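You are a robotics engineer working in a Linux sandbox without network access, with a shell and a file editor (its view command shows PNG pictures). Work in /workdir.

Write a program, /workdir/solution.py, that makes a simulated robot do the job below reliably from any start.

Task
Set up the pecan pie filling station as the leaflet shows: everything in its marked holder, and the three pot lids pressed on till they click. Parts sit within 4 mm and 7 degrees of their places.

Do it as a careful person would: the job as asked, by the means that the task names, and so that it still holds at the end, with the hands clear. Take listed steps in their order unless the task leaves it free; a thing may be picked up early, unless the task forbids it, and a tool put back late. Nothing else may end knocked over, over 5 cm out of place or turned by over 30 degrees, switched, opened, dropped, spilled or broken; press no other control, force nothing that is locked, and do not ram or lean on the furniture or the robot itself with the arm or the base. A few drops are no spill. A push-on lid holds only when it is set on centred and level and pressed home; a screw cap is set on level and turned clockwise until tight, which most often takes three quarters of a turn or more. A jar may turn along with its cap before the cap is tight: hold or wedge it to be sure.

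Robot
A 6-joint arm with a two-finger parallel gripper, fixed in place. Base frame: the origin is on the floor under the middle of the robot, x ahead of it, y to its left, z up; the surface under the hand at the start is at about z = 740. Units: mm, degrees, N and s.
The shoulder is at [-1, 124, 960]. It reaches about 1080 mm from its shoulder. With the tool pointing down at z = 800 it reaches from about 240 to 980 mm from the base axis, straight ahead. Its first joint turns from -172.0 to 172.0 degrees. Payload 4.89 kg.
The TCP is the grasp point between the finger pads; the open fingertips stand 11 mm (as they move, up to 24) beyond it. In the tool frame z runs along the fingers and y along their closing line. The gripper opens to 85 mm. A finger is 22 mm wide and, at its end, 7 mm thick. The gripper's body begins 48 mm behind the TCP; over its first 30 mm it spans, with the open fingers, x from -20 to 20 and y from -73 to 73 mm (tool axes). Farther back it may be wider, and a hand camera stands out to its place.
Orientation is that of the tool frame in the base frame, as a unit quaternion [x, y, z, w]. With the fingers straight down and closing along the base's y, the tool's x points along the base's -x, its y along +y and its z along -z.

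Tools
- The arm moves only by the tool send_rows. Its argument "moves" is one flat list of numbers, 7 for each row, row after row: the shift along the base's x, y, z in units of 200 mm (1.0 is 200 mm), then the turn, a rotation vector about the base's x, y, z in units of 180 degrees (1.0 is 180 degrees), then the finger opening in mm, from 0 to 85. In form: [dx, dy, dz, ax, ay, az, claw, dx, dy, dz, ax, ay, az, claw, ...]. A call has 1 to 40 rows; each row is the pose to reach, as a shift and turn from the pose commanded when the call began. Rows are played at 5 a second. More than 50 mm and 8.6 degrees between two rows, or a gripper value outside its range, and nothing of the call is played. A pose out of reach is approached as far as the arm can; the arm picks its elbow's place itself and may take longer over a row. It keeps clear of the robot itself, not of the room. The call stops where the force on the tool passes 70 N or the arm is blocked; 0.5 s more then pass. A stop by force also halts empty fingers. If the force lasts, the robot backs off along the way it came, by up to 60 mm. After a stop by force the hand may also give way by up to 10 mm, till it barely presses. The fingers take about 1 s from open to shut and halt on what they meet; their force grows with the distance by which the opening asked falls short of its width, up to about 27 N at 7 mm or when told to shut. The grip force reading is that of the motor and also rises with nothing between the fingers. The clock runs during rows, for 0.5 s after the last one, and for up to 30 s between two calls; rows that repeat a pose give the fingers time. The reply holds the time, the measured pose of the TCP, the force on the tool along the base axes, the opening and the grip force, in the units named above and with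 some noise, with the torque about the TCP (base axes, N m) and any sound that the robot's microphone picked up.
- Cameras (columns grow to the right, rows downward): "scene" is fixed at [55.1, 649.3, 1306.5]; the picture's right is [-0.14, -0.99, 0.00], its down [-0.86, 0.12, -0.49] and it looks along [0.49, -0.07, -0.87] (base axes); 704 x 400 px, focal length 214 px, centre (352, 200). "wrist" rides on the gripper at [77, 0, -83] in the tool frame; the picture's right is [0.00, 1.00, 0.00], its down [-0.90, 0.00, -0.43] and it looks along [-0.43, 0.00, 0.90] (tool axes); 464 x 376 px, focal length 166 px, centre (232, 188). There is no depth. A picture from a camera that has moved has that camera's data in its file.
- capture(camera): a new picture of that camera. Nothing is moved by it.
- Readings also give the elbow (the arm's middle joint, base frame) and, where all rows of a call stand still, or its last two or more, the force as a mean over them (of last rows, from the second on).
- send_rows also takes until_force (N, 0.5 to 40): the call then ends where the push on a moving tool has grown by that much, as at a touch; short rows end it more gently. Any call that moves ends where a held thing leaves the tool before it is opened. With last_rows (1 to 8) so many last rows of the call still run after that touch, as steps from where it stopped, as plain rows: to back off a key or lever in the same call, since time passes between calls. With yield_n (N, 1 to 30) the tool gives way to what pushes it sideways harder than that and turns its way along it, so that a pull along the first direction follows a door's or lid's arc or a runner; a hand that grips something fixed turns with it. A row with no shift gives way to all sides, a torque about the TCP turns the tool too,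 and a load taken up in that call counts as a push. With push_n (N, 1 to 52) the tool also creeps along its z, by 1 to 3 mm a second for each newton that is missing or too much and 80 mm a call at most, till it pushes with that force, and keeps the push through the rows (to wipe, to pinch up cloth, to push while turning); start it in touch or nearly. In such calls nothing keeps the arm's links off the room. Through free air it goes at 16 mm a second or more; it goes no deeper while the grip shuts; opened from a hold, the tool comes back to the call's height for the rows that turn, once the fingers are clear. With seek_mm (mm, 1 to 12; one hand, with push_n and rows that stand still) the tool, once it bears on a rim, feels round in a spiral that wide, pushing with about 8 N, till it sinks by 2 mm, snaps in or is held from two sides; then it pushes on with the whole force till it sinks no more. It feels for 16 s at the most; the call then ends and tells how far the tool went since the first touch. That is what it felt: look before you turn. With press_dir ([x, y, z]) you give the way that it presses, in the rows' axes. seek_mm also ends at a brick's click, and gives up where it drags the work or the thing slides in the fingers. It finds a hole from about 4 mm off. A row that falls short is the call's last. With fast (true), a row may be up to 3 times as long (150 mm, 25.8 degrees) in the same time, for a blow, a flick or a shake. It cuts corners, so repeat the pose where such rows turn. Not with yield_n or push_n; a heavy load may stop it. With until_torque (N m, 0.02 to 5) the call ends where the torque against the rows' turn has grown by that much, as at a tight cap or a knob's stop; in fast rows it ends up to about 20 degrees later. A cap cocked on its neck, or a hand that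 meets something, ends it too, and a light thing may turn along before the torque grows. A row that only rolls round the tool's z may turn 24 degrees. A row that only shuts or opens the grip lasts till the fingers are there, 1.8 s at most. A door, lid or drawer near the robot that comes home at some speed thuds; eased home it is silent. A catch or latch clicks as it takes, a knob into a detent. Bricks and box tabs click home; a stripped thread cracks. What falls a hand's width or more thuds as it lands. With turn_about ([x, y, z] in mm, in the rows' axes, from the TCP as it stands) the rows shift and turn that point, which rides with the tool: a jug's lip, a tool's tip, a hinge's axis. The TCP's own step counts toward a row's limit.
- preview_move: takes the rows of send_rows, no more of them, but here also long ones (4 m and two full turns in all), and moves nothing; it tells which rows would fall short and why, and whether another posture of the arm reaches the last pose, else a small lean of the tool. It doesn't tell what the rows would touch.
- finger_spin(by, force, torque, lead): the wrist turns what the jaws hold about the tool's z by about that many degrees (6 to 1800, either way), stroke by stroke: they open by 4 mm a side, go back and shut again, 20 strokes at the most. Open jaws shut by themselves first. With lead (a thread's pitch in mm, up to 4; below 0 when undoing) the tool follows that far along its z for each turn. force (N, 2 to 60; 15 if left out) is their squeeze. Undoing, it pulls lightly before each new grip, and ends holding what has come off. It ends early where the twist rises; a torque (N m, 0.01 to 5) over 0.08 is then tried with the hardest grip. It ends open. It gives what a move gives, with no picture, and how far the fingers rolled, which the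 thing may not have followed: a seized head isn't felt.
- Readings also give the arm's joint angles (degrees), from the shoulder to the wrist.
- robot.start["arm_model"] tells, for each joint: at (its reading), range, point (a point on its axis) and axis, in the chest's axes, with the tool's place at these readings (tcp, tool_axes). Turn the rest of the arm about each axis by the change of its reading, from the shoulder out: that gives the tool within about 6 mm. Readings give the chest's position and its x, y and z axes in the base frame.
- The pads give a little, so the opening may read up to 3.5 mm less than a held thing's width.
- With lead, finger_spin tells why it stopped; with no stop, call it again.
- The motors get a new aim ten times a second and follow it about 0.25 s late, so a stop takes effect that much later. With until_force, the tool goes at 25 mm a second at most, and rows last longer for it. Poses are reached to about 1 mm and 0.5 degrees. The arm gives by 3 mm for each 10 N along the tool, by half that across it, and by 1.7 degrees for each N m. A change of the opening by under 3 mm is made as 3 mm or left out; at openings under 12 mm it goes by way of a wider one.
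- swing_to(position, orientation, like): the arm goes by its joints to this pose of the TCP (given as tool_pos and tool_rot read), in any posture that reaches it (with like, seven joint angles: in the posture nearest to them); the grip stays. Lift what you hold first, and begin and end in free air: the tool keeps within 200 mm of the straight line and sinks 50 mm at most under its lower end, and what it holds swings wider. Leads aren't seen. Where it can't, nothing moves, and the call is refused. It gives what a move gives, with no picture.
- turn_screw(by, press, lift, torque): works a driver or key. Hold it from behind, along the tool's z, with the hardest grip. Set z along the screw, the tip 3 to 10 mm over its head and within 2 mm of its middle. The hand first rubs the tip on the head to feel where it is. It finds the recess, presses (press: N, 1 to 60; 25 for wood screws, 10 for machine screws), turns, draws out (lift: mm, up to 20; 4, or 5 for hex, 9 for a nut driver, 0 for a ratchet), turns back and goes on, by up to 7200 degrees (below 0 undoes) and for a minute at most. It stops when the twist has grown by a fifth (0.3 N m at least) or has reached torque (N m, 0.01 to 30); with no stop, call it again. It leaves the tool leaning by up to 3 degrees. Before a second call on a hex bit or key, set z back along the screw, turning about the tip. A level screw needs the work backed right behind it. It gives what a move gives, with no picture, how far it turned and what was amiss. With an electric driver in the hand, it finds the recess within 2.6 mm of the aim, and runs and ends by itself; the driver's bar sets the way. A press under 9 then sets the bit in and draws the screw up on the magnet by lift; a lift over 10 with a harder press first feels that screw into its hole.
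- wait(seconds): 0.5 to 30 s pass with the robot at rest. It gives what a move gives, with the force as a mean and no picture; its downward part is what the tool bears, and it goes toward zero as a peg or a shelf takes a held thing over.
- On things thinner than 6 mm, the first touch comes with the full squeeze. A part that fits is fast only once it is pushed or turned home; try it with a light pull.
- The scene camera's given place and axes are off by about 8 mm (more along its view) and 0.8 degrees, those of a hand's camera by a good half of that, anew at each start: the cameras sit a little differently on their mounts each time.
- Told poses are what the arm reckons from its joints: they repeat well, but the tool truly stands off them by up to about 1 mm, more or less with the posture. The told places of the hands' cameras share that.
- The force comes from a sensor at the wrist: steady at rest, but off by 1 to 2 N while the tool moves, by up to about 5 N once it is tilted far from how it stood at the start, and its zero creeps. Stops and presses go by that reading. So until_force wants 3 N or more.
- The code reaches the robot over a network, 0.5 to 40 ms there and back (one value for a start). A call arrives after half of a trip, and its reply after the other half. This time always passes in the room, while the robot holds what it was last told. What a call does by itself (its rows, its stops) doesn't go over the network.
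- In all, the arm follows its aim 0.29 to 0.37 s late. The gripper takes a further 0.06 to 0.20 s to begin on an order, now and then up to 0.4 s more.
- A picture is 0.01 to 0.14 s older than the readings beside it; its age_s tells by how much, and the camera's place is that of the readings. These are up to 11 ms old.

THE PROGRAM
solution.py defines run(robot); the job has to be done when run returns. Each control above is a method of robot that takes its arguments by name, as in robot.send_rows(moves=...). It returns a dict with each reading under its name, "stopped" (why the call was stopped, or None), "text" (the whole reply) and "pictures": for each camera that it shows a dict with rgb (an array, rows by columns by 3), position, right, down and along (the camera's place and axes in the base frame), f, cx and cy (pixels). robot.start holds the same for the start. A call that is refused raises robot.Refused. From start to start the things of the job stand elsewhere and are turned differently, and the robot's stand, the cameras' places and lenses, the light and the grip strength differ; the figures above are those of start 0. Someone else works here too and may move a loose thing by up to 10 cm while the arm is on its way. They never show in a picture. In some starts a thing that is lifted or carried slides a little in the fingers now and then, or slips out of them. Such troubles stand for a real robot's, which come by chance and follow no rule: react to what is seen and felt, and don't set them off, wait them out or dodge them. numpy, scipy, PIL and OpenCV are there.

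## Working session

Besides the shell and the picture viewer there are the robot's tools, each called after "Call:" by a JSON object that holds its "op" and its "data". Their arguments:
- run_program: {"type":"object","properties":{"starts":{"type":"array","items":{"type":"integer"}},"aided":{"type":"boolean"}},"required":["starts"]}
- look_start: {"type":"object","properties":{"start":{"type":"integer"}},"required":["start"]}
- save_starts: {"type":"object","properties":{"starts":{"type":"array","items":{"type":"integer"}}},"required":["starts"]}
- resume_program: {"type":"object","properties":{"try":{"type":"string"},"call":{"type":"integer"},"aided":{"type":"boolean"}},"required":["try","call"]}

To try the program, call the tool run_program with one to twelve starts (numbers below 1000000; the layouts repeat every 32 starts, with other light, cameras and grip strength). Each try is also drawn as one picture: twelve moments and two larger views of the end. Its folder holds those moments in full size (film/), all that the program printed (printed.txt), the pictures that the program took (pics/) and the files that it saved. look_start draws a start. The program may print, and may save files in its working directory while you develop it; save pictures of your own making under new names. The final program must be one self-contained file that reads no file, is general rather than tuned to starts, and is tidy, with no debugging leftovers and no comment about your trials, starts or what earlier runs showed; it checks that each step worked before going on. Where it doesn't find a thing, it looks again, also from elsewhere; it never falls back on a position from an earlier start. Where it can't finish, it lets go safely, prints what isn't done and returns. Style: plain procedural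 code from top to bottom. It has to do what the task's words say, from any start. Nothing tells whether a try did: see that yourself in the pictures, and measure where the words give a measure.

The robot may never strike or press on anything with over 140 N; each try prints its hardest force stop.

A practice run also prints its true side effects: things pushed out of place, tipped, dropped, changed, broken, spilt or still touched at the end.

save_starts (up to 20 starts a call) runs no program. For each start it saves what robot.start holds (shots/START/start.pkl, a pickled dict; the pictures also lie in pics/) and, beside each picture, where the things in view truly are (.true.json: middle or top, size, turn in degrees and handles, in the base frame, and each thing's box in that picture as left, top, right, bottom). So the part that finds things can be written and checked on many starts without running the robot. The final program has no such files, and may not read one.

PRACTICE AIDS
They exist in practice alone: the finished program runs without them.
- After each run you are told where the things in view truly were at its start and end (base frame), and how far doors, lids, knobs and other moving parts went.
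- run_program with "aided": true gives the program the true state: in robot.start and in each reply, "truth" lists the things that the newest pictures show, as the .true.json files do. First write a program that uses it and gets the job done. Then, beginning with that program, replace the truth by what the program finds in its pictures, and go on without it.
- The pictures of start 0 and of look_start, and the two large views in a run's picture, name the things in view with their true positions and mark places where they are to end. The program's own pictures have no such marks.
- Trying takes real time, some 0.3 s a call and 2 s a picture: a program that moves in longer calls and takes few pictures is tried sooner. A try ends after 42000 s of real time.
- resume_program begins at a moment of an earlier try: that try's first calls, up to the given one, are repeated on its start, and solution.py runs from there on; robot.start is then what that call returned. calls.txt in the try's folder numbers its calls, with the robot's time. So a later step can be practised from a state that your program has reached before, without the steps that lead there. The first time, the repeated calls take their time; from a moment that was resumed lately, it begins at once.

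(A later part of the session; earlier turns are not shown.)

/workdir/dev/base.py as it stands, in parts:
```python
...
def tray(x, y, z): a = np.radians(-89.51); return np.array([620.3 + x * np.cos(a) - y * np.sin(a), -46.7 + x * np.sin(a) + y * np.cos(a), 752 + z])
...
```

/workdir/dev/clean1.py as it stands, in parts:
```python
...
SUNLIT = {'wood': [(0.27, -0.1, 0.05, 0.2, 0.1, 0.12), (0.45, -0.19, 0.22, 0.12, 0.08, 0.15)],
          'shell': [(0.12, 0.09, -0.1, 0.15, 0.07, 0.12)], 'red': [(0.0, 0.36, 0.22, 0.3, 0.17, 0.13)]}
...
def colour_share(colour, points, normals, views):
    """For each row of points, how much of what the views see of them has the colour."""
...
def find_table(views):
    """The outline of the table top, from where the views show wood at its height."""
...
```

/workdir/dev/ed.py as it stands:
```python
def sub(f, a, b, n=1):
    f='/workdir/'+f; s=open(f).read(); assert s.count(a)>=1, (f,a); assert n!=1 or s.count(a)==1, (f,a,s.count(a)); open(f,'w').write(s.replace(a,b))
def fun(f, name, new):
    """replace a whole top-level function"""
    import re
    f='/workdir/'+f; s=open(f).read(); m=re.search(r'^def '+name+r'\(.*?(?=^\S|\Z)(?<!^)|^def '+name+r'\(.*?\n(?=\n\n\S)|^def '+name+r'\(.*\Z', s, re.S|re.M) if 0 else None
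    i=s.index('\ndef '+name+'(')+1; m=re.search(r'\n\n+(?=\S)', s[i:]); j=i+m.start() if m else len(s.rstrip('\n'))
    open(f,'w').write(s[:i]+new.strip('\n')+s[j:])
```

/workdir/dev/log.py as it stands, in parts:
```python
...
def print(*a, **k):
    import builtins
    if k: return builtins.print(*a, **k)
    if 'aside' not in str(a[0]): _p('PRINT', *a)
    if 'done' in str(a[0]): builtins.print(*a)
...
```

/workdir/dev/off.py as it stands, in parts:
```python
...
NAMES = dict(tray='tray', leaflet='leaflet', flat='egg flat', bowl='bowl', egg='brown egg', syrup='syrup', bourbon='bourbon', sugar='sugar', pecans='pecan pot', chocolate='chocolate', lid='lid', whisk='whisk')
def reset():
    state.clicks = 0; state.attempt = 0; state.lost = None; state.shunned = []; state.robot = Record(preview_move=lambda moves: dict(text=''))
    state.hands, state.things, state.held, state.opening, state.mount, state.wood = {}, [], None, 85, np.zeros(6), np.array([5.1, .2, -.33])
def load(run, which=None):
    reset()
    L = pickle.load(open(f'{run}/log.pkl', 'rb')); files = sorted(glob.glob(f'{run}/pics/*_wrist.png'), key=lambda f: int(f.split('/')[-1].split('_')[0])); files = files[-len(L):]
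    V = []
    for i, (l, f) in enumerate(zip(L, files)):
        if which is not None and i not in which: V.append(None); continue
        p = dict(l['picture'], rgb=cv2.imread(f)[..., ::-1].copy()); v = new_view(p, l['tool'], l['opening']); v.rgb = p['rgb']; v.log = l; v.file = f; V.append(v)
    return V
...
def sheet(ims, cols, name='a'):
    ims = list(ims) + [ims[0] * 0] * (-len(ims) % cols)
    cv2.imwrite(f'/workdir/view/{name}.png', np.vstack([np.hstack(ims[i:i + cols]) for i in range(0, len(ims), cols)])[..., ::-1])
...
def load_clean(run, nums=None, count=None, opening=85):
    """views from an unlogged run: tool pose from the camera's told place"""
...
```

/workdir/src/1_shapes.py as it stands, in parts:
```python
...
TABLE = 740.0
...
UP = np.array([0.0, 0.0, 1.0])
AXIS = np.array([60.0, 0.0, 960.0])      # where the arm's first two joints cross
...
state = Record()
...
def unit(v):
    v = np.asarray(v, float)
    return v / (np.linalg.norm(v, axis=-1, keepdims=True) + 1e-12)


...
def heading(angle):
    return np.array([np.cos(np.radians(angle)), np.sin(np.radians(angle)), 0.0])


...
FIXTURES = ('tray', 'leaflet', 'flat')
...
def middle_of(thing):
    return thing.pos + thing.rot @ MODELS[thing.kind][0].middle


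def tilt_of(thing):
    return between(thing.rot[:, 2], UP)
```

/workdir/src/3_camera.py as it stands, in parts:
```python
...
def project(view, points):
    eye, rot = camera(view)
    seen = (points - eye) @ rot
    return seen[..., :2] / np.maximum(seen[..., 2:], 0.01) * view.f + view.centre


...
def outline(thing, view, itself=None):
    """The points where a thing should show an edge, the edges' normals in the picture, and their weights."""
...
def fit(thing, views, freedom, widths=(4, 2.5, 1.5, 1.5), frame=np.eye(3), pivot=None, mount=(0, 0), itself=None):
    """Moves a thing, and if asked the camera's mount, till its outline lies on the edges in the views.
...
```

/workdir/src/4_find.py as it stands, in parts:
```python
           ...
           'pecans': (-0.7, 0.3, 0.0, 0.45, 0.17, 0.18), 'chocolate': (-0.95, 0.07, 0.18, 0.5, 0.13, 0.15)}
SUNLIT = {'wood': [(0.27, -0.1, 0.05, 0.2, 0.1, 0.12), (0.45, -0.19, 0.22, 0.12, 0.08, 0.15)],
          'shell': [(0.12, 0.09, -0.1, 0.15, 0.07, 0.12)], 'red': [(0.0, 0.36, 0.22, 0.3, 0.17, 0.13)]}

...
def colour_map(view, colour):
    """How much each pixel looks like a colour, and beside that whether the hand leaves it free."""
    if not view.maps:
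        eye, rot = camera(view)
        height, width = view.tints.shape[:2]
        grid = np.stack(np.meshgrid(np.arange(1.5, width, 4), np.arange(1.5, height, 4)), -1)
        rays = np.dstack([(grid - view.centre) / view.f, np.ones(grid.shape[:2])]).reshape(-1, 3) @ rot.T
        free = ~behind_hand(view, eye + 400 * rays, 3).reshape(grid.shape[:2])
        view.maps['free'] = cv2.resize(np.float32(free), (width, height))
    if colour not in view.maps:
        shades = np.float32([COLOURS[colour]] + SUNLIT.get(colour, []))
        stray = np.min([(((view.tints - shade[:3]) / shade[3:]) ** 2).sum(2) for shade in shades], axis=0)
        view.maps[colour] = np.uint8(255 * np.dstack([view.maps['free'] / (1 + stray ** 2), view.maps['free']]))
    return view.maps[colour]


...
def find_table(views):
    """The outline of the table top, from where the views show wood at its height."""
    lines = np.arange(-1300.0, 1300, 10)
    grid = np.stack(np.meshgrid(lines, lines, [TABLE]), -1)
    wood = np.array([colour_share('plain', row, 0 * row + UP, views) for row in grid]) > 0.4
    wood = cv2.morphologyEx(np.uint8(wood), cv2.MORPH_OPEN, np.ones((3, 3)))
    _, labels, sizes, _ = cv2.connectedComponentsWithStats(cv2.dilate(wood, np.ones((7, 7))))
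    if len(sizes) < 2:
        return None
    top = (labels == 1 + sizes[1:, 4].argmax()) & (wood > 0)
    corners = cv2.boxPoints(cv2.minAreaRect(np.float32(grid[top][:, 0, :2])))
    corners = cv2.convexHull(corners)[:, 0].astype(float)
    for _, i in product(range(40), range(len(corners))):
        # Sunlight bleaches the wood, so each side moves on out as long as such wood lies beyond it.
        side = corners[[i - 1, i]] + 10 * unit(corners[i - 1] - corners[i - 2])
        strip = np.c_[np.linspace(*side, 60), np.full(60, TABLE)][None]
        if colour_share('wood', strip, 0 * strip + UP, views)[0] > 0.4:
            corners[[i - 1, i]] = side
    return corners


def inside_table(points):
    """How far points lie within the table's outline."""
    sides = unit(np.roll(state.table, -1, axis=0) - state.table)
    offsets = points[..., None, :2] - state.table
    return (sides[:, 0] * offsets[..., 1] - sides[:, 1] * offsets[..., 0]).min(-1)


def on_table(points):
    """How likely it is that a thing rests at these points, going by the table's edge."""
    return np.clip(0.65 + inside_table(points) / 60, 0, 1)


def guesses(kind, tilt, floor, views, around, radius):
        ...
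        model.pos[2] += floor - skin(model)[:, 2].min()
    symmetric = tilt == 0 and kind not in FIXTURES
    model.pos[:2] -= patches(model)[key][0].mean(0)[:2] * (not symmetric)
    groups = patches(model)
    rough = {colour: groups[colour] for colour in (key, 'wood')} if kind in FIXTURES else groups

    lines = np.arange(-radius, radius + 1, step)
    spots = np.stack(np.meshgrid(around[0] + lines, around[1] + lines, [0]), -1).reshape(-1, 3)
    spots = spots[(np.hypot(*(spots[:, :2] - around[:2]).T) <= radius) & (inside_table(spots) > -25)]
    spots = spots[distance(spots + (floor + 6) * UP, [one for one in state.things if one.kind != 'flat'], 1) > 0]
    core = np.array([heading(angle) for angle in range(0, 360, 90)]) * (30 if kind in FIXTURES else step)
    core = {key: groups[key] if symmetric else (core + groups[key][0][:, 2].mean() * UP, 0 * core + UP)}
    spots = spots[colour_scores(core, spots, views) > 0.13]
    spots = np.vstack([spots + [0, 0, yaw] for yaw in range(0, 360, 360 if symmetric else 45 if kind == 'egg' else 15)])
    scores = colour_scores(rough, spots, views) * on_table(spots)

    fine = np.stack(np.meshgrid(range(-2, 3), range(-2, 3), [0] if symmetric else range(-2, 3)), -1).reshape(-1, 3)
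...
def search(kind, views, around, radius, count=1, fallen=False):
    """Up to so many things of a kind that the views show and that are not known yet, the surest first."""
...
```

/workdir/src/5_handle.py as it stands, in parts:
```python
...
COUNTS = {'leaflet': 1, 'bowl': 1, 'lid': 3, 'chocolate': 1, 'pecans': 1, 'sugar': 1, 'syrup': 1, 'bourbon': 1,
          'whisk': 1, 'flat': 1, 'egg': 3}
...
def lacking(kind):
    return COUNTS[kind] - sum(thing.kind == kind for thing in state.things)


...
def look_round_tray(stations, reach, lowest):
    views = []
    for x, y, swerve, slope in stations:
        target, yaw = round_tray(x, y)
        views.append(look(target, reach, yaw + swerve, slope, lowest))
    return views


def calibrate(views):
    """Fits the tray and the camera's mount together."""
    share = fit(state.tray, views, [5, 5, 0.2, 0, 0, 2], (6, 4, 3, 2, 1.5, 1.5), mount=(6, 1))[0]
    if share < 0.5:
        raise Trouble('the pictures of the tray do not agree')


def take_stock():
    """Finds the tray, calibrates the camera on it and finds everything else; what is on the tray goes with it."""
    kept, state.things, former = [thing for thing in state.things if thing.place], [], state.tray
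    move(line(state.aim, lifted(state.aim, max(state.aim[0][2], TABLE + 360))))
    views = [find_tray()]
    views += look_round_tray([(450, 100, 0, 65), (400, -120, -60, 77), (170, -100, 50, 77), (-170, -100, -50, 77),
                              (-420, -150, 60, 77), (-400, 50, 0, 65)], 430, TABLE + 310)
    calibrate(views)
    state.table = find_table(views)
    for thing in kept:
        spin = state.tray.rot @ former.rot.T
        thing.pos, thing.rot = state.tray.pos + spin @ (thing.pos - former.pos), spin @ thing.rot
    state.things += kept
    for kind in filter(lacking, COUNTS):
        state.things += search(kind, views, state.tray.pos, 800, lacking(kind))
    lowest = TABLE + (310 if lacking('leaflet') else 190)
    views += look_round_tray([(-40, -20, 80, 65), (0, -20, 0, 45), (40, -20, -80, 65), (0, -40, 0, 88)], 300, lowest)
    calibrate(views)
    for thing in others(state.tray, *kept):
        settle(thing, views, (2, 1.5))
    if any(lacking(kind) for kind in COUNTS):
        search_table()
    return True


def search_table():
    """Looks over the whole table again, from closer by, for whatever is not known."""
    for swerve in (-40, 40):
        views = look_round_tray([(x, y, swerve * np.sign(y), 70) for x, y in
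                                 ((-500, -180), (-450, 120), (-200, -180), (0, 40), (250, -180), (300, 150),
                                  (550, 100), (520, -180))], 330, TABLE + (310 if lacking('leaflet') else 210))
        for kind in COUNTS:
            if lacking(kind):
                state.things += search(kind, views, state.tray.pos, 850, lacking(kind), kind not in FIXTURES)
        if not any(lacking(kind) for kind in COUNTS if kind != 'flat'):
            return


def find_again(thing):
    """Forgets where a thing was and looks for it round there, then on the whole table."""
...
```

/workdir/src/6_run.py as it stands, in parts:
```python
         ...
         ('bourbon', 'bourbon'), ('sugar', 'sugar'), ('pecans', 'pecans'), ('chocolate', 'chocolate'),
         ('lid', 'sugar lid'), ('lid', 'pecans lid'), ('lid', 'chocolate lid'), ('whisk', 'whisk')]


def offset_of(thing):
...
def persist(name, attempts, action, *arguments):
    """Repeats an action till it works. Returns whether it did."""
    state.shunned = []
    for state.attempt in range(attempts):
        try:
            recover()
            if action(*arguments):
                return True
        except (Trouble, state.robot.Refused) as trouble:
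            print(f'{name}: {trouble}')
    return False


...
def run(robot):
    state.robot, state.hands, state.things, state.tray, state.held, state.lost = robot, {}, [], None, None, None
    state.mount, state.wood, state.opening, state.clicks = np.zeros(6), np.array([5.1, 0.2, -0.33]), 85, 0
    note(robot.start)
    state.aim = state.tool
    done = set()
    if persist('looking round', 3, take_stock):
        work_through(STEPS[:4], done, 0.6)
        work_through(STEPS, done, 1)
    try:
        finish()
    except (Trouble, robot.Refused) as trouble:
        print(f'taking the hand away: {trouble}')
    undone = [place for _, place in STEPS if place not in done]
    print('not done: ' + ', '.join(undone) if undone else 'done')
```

View /workdir/view/a.png

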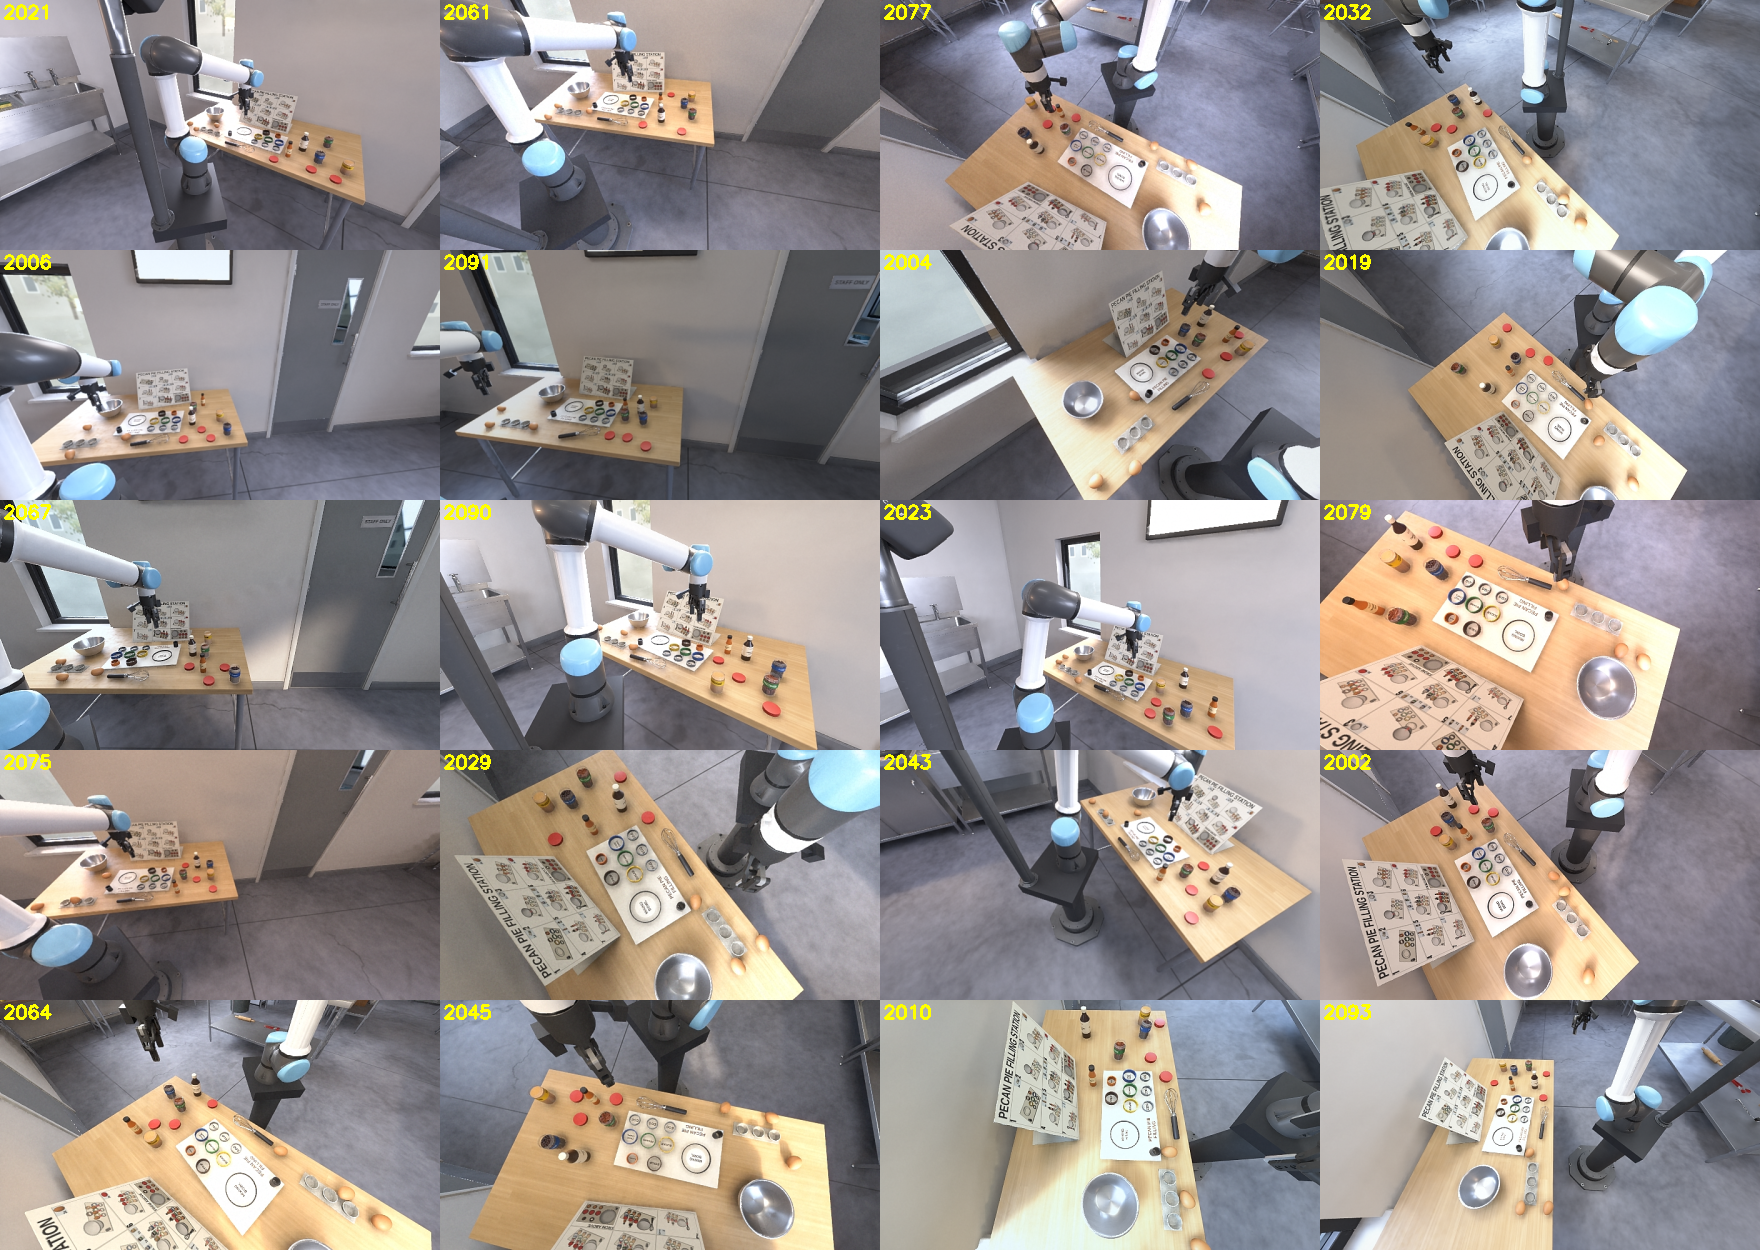

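```bash
cd /workdir; cat dev/ed.py; cp -r src src_before_sun; cat > dev/x5.py <<'EOF'
exec(open('/workdir/dev/off.py').read())
def profile(V, corners):
    for i in range(4):
        out = unit(corners[i - 1] - corners[i - 2]); row = []
        for k in range(1, 26):
            side = corners[[i - 1, i]] + 10 * k * out
            strip = np.c_[np.linspace(*side, 60), np.full(60, TABLE)][None]
            row.append(colour_share('wood', strip, 0 * strip + UP, V)[0])
        print(out, ' '.join(f'{int(100 * x):2d}' for x in row))
for shades in (SUNLIT['wood'], [(0.27, -0.1, 0.05, 0.2, 0.1, 0.12), (0.45, -0.11, 0.1, 0.15, 0.08, 0.1), (0.58, -0.19, 0.24, 0.22, 0.08, 0.15)]):
    SUNLIT['wood'] = shades
    V = load_clean('/workdir/runs/032_start1045', count=7)
    p, r, state.mount, state.table = pickle.load(open('/tmp/x1.pkl', 'rb'))
    profile(V, state.table); print(find_table(V))
EOF
python dev/x5.py; for r in runs/032_start10{24,33,42}; do tail -1 $r/calls.txt; done
```

```text
def sub(f, a, b, n=1):
    f='/workdir/'+f; s=open(f).read(); assert s.count(a)>=1, (f,a); assert n!=1 or s.count(a)==1, (f,a,s.count(a)); open(f,'w').write(s.replace(a,b))
def fun(f, name, new):
    """replace a whole top-level function"""
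    import re
    f='/workdir/'+f; s=open(f).read(); m=re.search(r'^def '+name+r'\(.*?(?=^\S|\Z)(?<!^)|^def '+name+r'\(.*?\n(?=\n\n\S)|^def '+name+r'\(.*\Z', s, re.S|re.M) if 0 else None
    i=s.index('\ndef '+name+'(')+1; m=re.search(r'\n\n+(?=\S)', s[i:]); j=i+m.start() if m else len(s.rstrip('\n'))
    open(f,'w').write(s[:i]+new.strip('\n')+s[j:])
[0. 1.] 38 39 45 55 63 65 66 66 66 64 61 58 56 57 58 57 58 60 12  1  1  1  1  1  1
[-1.  0.] 13  3  2  1  0  0  1  1  1  1  1  2  2  2  2  2  2  2  2  2  2  2  2  2  2
[ 0. -1.]  4  0  0  0  0  0  0  0  0  0  0  0  0  0  0  0  0  0  0  0  0  0  0  1  1
[1. 0.] 25 10 10 11 11 13 13 12 12 12 13 13 14 14 14 14 15 15 15 15 15 16 17 18 19
[[ 400.  510.]
 [ 400. -590.]
 [1100. -590.]
 [1100.  510.]]
[0. 1.] 40 41 46 53 61 67 75 80 86 88 89 90 89 89 88 88 88 86 11  1  1  1  1  1  1
[-1.  0.] 13  3  2  1  1  1  1  1  2  2  2  2  2  2  3  3  3  3  3  3  3  3  3  3  3
[ 0. -1.]  4  1  1  1  1  1  1  0  0  0  0  0  0  0  0  0  1  1  1  1  1  1  1  1  1
[1. 0.] 25 10 10 11 11 13 13 12 12 12 13 13 14 14 14 14 15 15 15 15 15 16 17 18 19
[[ 400.  690.]
 [ 400. -590.]
 [1100. -590.]
 [1100.  690.]]
928 1360.7 s send_rows
977 1380.0 s send_rows
996 1328.4 s send_rows
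```

```bash
cd /workdir; cat > /tmp/e.py <<'EOF'
exec(open('/workdir/dev/ed.py').read())
sub('src/4_find.py', "SUNLIT = {'wood': [(0.27, -0.1, 0.05, 0.2, 0.1, 0.12), (0.45, -0.19, 0.22, 0.12, 0.08, 0.15)],\n",
 "SUNLIT = {'wood': [(0.27, -0.1, 0.05, 0.2, 0.1, 0.12), (0.45, -0.11, 0.1, 0.15, 0.08, 0.1),\n                   (0.56, -0.19, 0.24, 0.22, 0.08, 0.15)],\n")
sub('src/4_find.py', '''    for _, i in product(range(40), range(len(corners))):
        # Sunlight bleaches the wood, so each side moves on out as long as such wood lies beyond it.
        side = corners[[i - 1, i]] + 10 * unit(corners[i - 1] - corners[i - 2])
        strip = np.c_[np.linspace(*side, 60), np.full(60, TABLE)][None]
        if colour_share('wood', strip, 0 * strip + UP, views)[0] > 0.4:
            corners[[i - 1, i]] = side
''', '''    for _, i in product(range(2), range(len(corners))):
        # Sunlight bleaches the wood, so each side moves on out as far as there is mostly such wood beyond it.
        sides = corners[[i - 1, i]] + np.arange(0, 700, 10)[:, None, None] * unit(corners[i - 1] - corners[i - 2])
        strips = np.insert(np.linspace(sides[:, 0], sides[:, 1], 60, axis=1), 2, TABLE, axis=2)
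        corners[[i - 1, i]] = sides[np.cumsum(colour_share('wood', strips, 0 * strips + UP, views) - 0.35).argmax()]
''')
fun('src/4_find.py', 'on_table', '''
def on_table(points):
    """How likely it is that a thing rests at these points, going by the table's edge, less so after each vain search."""
    return np.clip(0.65 + inside_table(points) / 60 + state.misses, 0, 1)
''')
sub('src/4_find.py', "(inside_table(spots) > -25)", "(on_table(spots) > 0.23)")
fun('src/5_handle.py', 'search_table', '''
def search_table():
    """Looks over the whole table again for whatever is not known, from other sides after each vain search."""
    for swerve in (-40, 40, 0, 80, -80, 20)[state.misses:][:2]:
        views = look_round_tray([(x, y, swerve * np.sign(y), 70) for x, y in
                                 ((-500, -180), (-450, 120), (-200, -180), (0, 40), (250, -180), (300, 150),
                                  (550, 100), (520, -180))], 330, TABLE + (310 if lacking('leaflet') else 210))
        for kind in filter(lacking, COUNTS):
            state.things += search(kind, views, state.tray.pos, 850, lacking(kind), kind not in FIXTURES)
        if not any(lacking(kind) for kind in COUNTS if kind != 'flat'):
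            state.misses = 0
            return
        state.misses += 1
''')
sub('src/6_run.py', '''    """Repeats an action till it works. Returns whether it did."""
    state.shunned = []
    for state.attempt in range(attempts):
        try:
''', '''    """Repeats an action till it works or the attempts or the patience are used up. Returns whether it worked."""
    state.shunned = []
    for state.attempt in range(attempts):
        if state.reply['time'] > PATIENCE:
            break
        try:
''')
sub('src/6_run.py', "('whisk', 'whisk')]\n", "('whisk', 'whisk')]\nPATIENCE = 5000    # seconds after which the job is given up\n")
sub('src/6_run.py', '''    state.mount, state.wood, state.opening, state.clicks = np.zeros(6), np.array([5.1, 0.2, -0.33]), 85, 0
''', '''    state.mount, state.wood = np.zeros(6), np.array([5.1, 0.2, -0.33])
    state.opening, state.clicks, state.misses = 85, 0, 0
''')
sub('dev/off.py', "state.clicks = 0; ", "state.clicks = 0; state.misses = 0; ")
EOF
python /tmp/e.py; awk 'length > 120 {print FILENAME": "FNR}' src/*.py
cat > dev/det2.py <<'EOF'
"""detection regression on logged or clean runs; truth from all shots and logs of the layout"""
exec(open('/workdir/dev/off.py').read())
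def truth_all(s):
    T = []
    for f in glob.glob('/workdir/shots/*/pics/000_*.true.json'):
        if int(f.split('/')[3]) % 32 == s % 32: T += json.load(open(f))['things']
    return T
def one(run):
    V = load_clean(run, count=7); state.tool = V[-1].tool
    state.table = find_table(V[:1]); t0 = time.time()
    f = search('tray', V[:1], np.r_[AXIS[:2], TABLE] + 600 * heading(25), 650)
    if not f: return run + ' no tray'
    state.tray = f[0]; state.things = [state.tray]
    calibrate(V); state.table = find_table(V)
    for kind, count in COUNTS.items(): state.things += search(kind, V, state.tray.pos, 800, count)
    T = truth_all(int(run.split('start')[1])); out = []
    for kind in COUNTS:
        tr = [x for x in T if NAMES[kind] in x['name']]; mine = [t for t in state.things if t.kind == kind]
        if len(mine) < COUNTS[kind]: out.append(f'{kind} MISSING')
        for t in mine:
            m = t.pos + 113.5 * t.rot[:, 2] if kind == 'whisk' else middle_of(t)
            if not tr: continue
            x = min(tr, key=lambda x: np.linalg.norm((m - x['centre'])[:2])); d = np.linalg.norm((m - x['centre'])[:2])
            if d > (30 if kind == 'leaflet' else 3.5) or t.merit < (.4 if kind == 'whisk' else .25) or (kind == 'egg' and abs(tilt_of(t) - x['tilt']) > 20): out.append(f"{kind} d{d:.0f} m{t.merit:.2f} tilt {tilt_of(t):.0f}/{x['tilt']}")
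    size = sorted(np.linalg.norm(np.diff(state.table[:3], axis=0), axis=1).round().tolist())
    return f'{run[5:]} {size} ' + '; '.join(out)
if __name__ == '__main__':
    from multiprocessing import Pool
    with Pool(2) as p:
        for r in p.imap(one, sys.argv[1:]): print(r, flush=True)
EOF
timeout 570 python dev/det2.py runs/032_* runs/031_*
```

```text
src/4_find.py: 129
032_start1024 [707.0, 1288.0] 
032_start1027 [714.0, 1287.0] chocolate d1 m0.24 tilt 0/0; whisk d1 m0.39 tilt 86/86
032_start1030 [707.0, 1287.0] 
032_start1033 [1036.0, 1291.0] leaflet d427 m0.53 tilt 0/0; lid d4 m0.77 tilt 0/0; sugar d5 m0.35 tilt 0/0; flat d1 m0.23 tilt 0/0
032_start1036 [714.0, 1294.0] lid d4 m0.41 tilt 0/0; whisk d2 m0.39 tilt 86/86
032_start1039 [707.0, 1287.0] pecans d1 m0.25 tilt 0/0; egg d3 m0.71 tilt 13/98
032_start1042 [707.0, 1287.0] 
032_start1043 [707.0, 1243.0] 
032_start1045 [700.0, 1280.0] pecans d0 m0.23 tilt 0/0; flat d1 m0.21 tilt 0/0; egg d30 m0.15 tilt 116/98
032_start1048 [720.0, 1290.0] lid d16 m0.20 tilt 0/0; lid d3 m0.20 tilt 0/0; pecans d4 m0.21 tilt 0/0; sugar d2 m0.22 tilt 0/0; egg d2 m0.53 tilt 173/0; egg d4 m0.27 tilt 98/98
032_start1051 [714.0, 1283.0] 
032_start1054 [707.0, 1287.0] flat d7 m0.24 tilt 0/0
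031_start25 [714.0, 1283.0] 
031_start26 [714.0, 1287.0] 
031_start27 [707.0, 1287.0] 
031_start28 [700.0, 1280.0] 
031_start29 [707.0, 1287.0] 
031_start30 [707.0, 1287.0] 
031_start31 [707.0, 1287.0] 
031_start47 [707.0, 1294.0] 
```

```bash
cd /workdir; cat > dev/x6.py <<'EOF'
exec(open('/workdir/dev/off.py').read())
ims = []
for run, idx in [a.split(':') for a in sys.argv[1:]]:
    V = load_clean('/workdir/runs/' + run, count=7); state.tool = V[-1].tool
    state.table = find_table(V[:1])
    state.tray = search('tray', V[:1], np.r_[AXIS[:2], TABLE] + 600 * heading(25), 650)[0]; state.things = [state.tray]
    calibrate(V); state.table = find_table(V); print(run, state.mount, state.table.round().tolist())
    for kind, count in COUNTS.items(): state.things += search(kind, V, state.tray.pos, 800, count)
    for i in map(int, idx.split(',')):
        v = V[i]; im = v.rgb.copy()
        for t in state.things:
            for u in project(v, outline(t, v)[0]): cv2.circle(im, tuple(np.round(u).astype(int)), 0, (0, 255, 255), -1)
        P = np.c_[np.vstack([np.linspace(a, b, 60) for a, b in zip(state.table, np.roll(state.table, 1, 0))]), np.full(240, TABLE)]
        for p in project(v, P):
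            if abs(p).max() < 2000: cv2.circle(im, tuple(p.round().astype(int)), 1, (0, 255, 0), -1)
        cv2.putText(im, f'{run[-4:]} {i}', (5, 20), 0, .6, (255, 255, 0), 2); ims.append(im)
sheet(ims, 4)
EOF
python dev/x6.py 032_start1033:0,1,4,6 032_start1048:0,1,2,3 032_start1045:0,4,5,6
```

```text
032_start1033 [-1.41  5.08  2.49  0.13 -0.46  0.15] [[-282.0, 705.0], [610.0, -229.0], [1359.0, 486.0], [467.0, 1420.0]]
032_start1048 [-8.14 12.05  3.94  0.77  1.26  0.11] [[340.0, -590.0], [1060.0, -590.0], [1060.0, 700.0], [340.0, 700.0]]
032_start1045 [-3.62  0.15 -9.49 -0.15  0.4   0.37] [[400.0, 690.0], [400.0, -590.0], [1100.0, -590.0], [1100.0, 690.0]]
```

View /workdir/view/a.png

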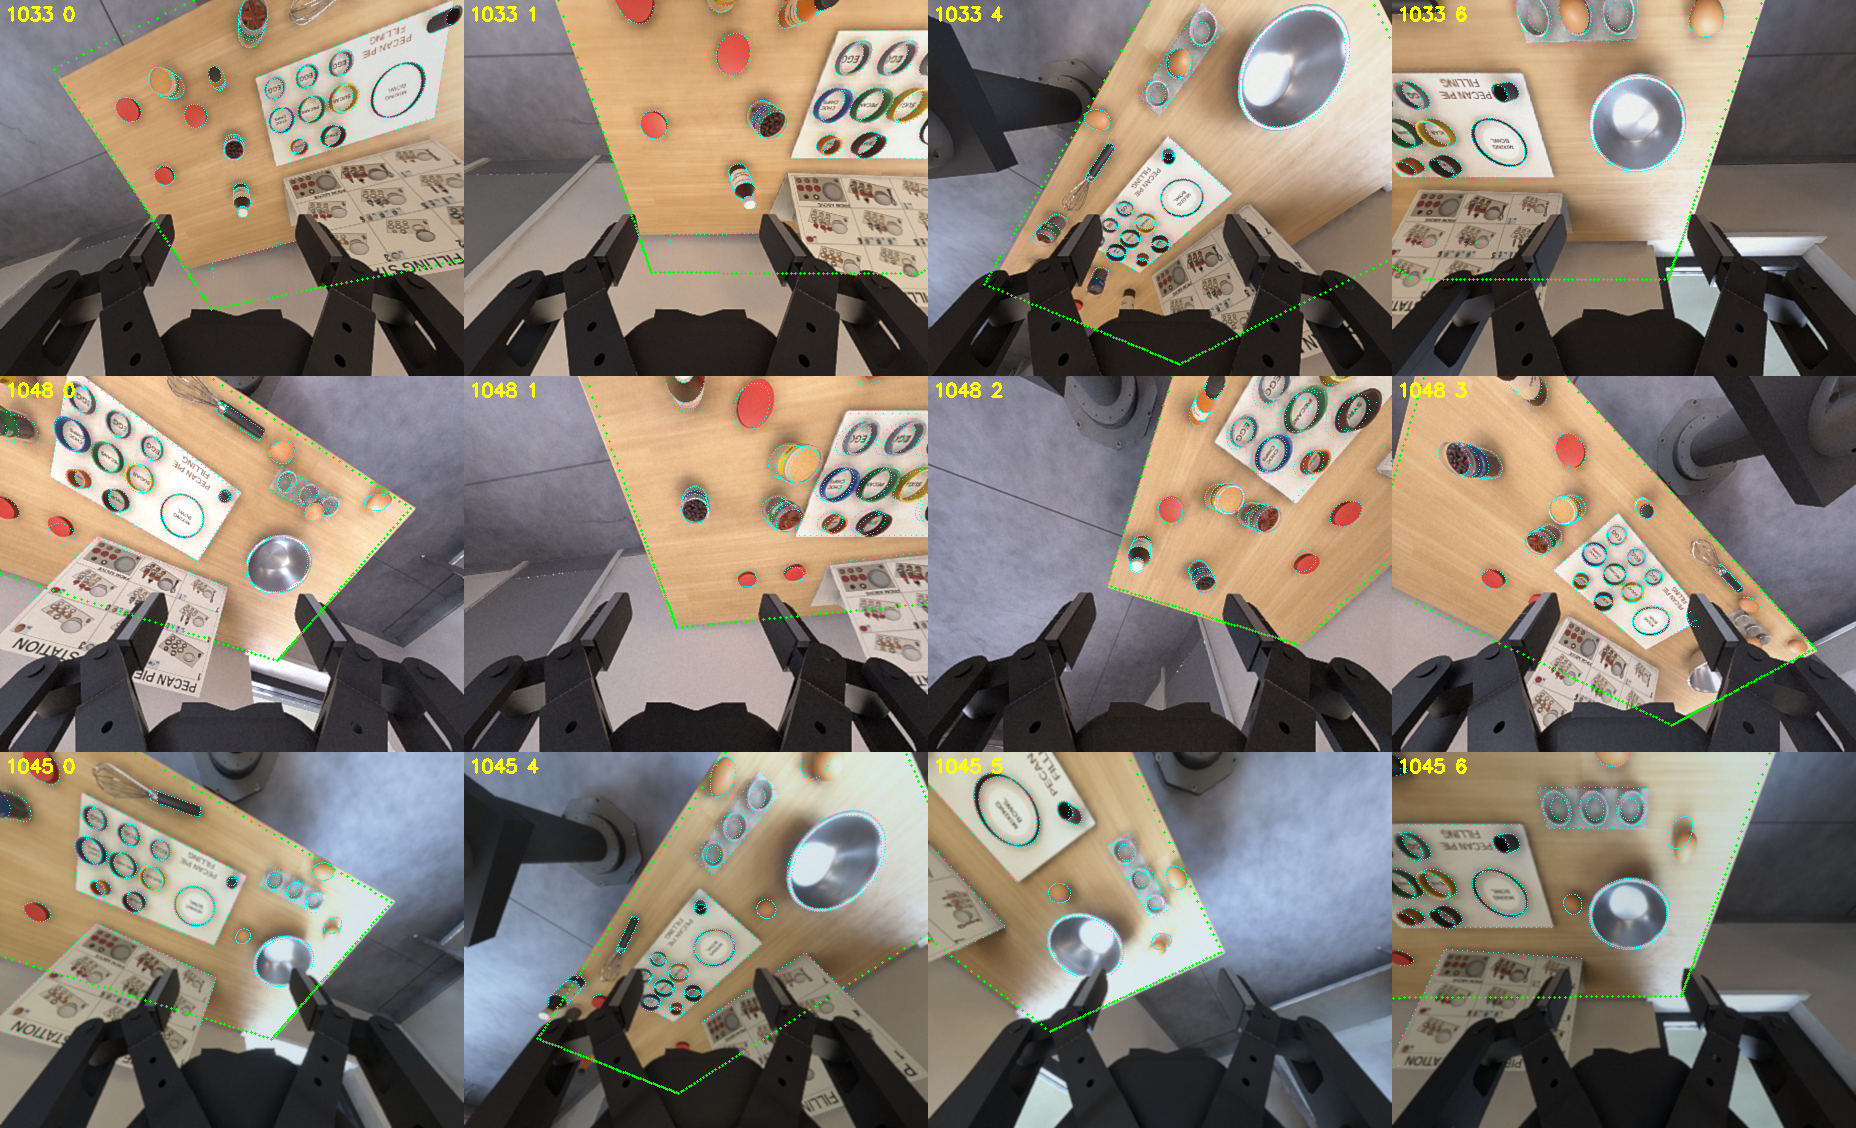

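```bash
cd /workdir; cat > /tmp/e.py <<'EOF'
exec(open('/workdir/dev/ed.py').read())
sub('src/4_find.py', '''    for _, i in product(range(2), range(len(corners))):
        # Sunlight bleaches the wood, so each side moves on out as far as there is mostly such wood beyond it.
''', '''    for i in np.flatnonzero(table_ends(corners)):
        # Sunlight bleaches the wood, so each end moves on out as far as there is mostly such wood beyond it.
''')
fun('src/4_find.py', 'inside_table', '''
def table_ends(corners):
    """Which sides of an outline, each leading to its corner, are the ends to the robot's left and right."""
    return np.abs(unit(corners - np.roll(corners, 1, axis=0)) @ unit(corners.mean(0) - AXIS[:2])) > 0.7


def inside_table(points, stretch=0.0):
    """How far points lie within the table's outline, when that is stretched at both ends."""
    sides = unit(state.table - np.roll(state.table, 1, axis=0))
    offsets = points[..., None, :2] - state.table
    return (sides[:, 0] * offsets[..., 1] - sides[:, 1] * offsets[..., 0] + stretch * table_ends(state.table)).min(-1)
''')
fun('src/4_find.py', 'on_table', '''
def on_table(points):
    """How likely it is that a thing rests at these points; each vain search casts more doubt on the table's ends."""
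    return np.clip(0.65 + inside_table(points, 100 * state.misses) / 60, 0, 1)
''')
sub('src/4_find.py', '''        view.maps[colour] = np.uint8(255 * np.dstack([view.maps['free'] / (1 + stray ** 2), view.maps['free']]))
''', '''        match = 1 / (1 + stray ** 2)
        # An egg's sunny side is as pale as the table in the sun, so glare tells little against it.
        glare = np.clip((view.tints[..., 0] - 0.2) / 0.15, 0, 0.8) * (colour == 'shell')
        view.maps[colour] = np.uint8(255 * view.maps['free'][..., None] * np.dstack([match, 1 - glare * (1 - match)]))
''')
sub('src/4_find.py', "and beside that whether the hand leaves it free.", "and beside that how much it counts: not at all on the hand.")
EOF
python /tmp/e.py; awk 'length > 120 {print FILENAME": "FNR}' src/*.py
cat > dev/x7.py <<'EOF'
exec(open('/workdir/dev/off.py').read())
for run in sys.argv[1:]:
    V = load_clean('/workdir/runs/' + run, count=11); state.tool = V[-1].tool
    state.table = find_table(V[:1])
    state.tray = search('tray', V[:1], np.r_[AXIS[:2], TABLE] + 600 * heading(25), 650)[0]; state.things = [state.tray]
    for k in range(4):
        r = fit(state.tray, V[:7], [5, 5, 0.2, 0, 0, 2], (6, 4, 3, 2, 1.5, 1.5), mount=(6, 1)); print(run, np.round(r, 2), state.mount, state.tray.pos)
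    r = fit(state.tray, V, [5, 5, 0.2, 0, 0, 2], (6, 4, 3, 2, 1.5, 1.5), mount=(6, 1)); print('  all', np.round(r, 2), state.mount, state.tray.pos)
EOF
python dev/x7.py 032_start1048 032_start1033 032_start1027;  timeout 400 python dev/det2.py runs/032_start1045 runs/032_start1033
```

```text
032_start1048 [   0.57 3054.91    0.46] [-8.14 12.05  3.94  0.77  1.26  0.11] [600.84  16.5  751.58]
032_start1048 [   0.57 3028.65    0.46] [-8.51 12.68  4.13  0.84  1.29  0.13] [600.98  16.52 751.57]
032_start1048 [   0.57 3026.91    0.46] [-8.58 12.76  4.15  0.85  1.3   0.13] [600.98  16.52 751.56]
032_start1048 [   0.57 3028.64    0.46] [-8.49 12.77  4.2   0.85  1.29  0.13] [600.98  16.5  751.55]
  all [   0.85 6939.45    0.32] [-1.03  1.95  8.31 -0.36  0.35 -0.39] [601.7   17.69 751.07]
032_start1033 [   0.85 3058.4     0.32] [-1.41  5.08  2.49  0.13 -0.46  0.15] [362.95 457.5  751.58]
032_start1033 [   0.85 3058.41    0.32] [-1.41  5.12  2.53  0.14 -0.46  0.15] [362.97 457.5  751.56]
032_start1033 [   0.85 3058.41    0.32] [-1.41  5.11  2.55  0.14 -0.46  0.15] [362.97 457.51 751.54]
032_start1033 [   0.85 3058.41    0.32] [-1.41  5.1   2.56  0.14 -0.46  0.15] [362.97 457.51 751.52]
  all [   0.85 6880.6     0.31] [-1.62  3.91  2.68  0.06 -0.38  0.15] [362.18 457.81 751.45]
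032_start1027 [   0.76 3066.91    0.4 ] [ 1.53  2.28  2.47 -0.13  0.23 -0.35] [374.   486.24 751.65]
032_start1027 [   0.76 3066.92    0.4 ] [ 1.55  2.35  2.44 -0.13  0.23 -0.35] [374.   486.25 751.7 ]
032_start1027 [   0.76 3066.92    0.4 ] [ 1.55  2.37  2.4  -0.13  0.23 -0.35] [374.   486.25 751.74]
032_start1027 [   0.76 3066.92    0.4 ] [ 1.56  2.4   2.37 -0.13  0.23 -0.35] [374.   486.25 751.79]
  all [   0.77 6884.33    0.38] [ 0.99  1.39  2.02 -0.24  0.26 -0.33] [374.1  486.3  751.75]
032_start1045 [700.0, 1280.0] pecans d0 m0.23 tilt 0/0; flat d1 m0.21 tilt 0/0; egg d2 m0.18 tilt 113/98
032_start1033 [1036.0, 1291.0] leaflet d427 m0.53 tilt 0/0; lid d4 m0.77 tilt 0/0; sugar d5 m0.35 tilt 0/0; flat d1 m0.23 tilt 0/0
```

```bash
cd /workdir; cat > dev/x8.py <<'EOF'
exec(open('/workdir/dev/off.py').read())
ims = []
for run in sys.argv[1:]:
    V = load_clean('/workdir/runs/' + run, count=7); state.tool = V[-1].tool
    state.mount = np.zeros(6)
    lines = np.arange(-1300.0, 1300, 10)
    grid = np.stack(np.meshgrid(lines, lines, [TABLE]), -1)
    share = np.array([colour_share('plain', row, 0 * row + UP, V) for row in grid])
    wood = np.array([colour_share('wood', row, 0 * row + UP, V) for row in grid])
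    im = np.uint8(255 * np.dstack([share, wood, share > 0.4]))
    T = find_table(V); cv2.polylines(im, [np.int32((T + 1300) / 10)], True, (255, 0, 0))
    ims.append(cv2.resize(im[50:, 80:], None, fx=2, fy=2))
    v = V[1]; print(run, [(v.tints[y, x], v.rgb[y, x]) for x, y in ((230, 200), (230, 250), (230, 280))])
sheet(ims, 4)
EOF
python dev/x8.py 032_start1033 032_start1045 032_start1048 032_start1027
```

```text
032_start1033 [(array([-0.06,  0.03, -0.07], dtype=float32), array([209, 161, 105], dtype=uint8)), (array([ 0.  , -0.09,  0.2 ], dtype=float32), array([189, 164, 144], dtype=uint8)), (array([ 0.02, -0.09,  0.2 ], dtype=float32), array([191, 167, 146], dtype=uint8))]
032_start1045 [(array([ 0.  ,  0.01, -0.02], dtype=float32), array([181, 150, 103], dtype=uint8)), (array([ 0.03, -0.11,  0.23], dtype=float32), array([157, 148, 134], dtype=uint8)), (array([ 0.02, -0.1 ,  0.21], dtype=float32), array([158, 147, 131], dtype=uint8))]
032_start1048 [(array([-0.04,  0.01, -0.03], dtype=float32), array([217, 172, 126], dtype=uint8)), (array([-0.06, -0.12,  0.25], dtype=float32), array([173, 158, 158], dtype=uint8)), (array([ 0.03, -0.12,  0.24], dtype=float32), array([192, 177, 173], dtype=uint8))]
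032_start1027 [(array([-0.05,  0.02, -0.05], dtype=float32), array([226, 170, 115], dtype=uint8)), (array([ 0.05, -0.13,  0.25], dtype=float32), array([202, 178, 166], dtype=uint8)), (array([ 0.06, -0.12,  0.24], dtype=float32), array([206, 180, 167], dtype=uint8))]
```

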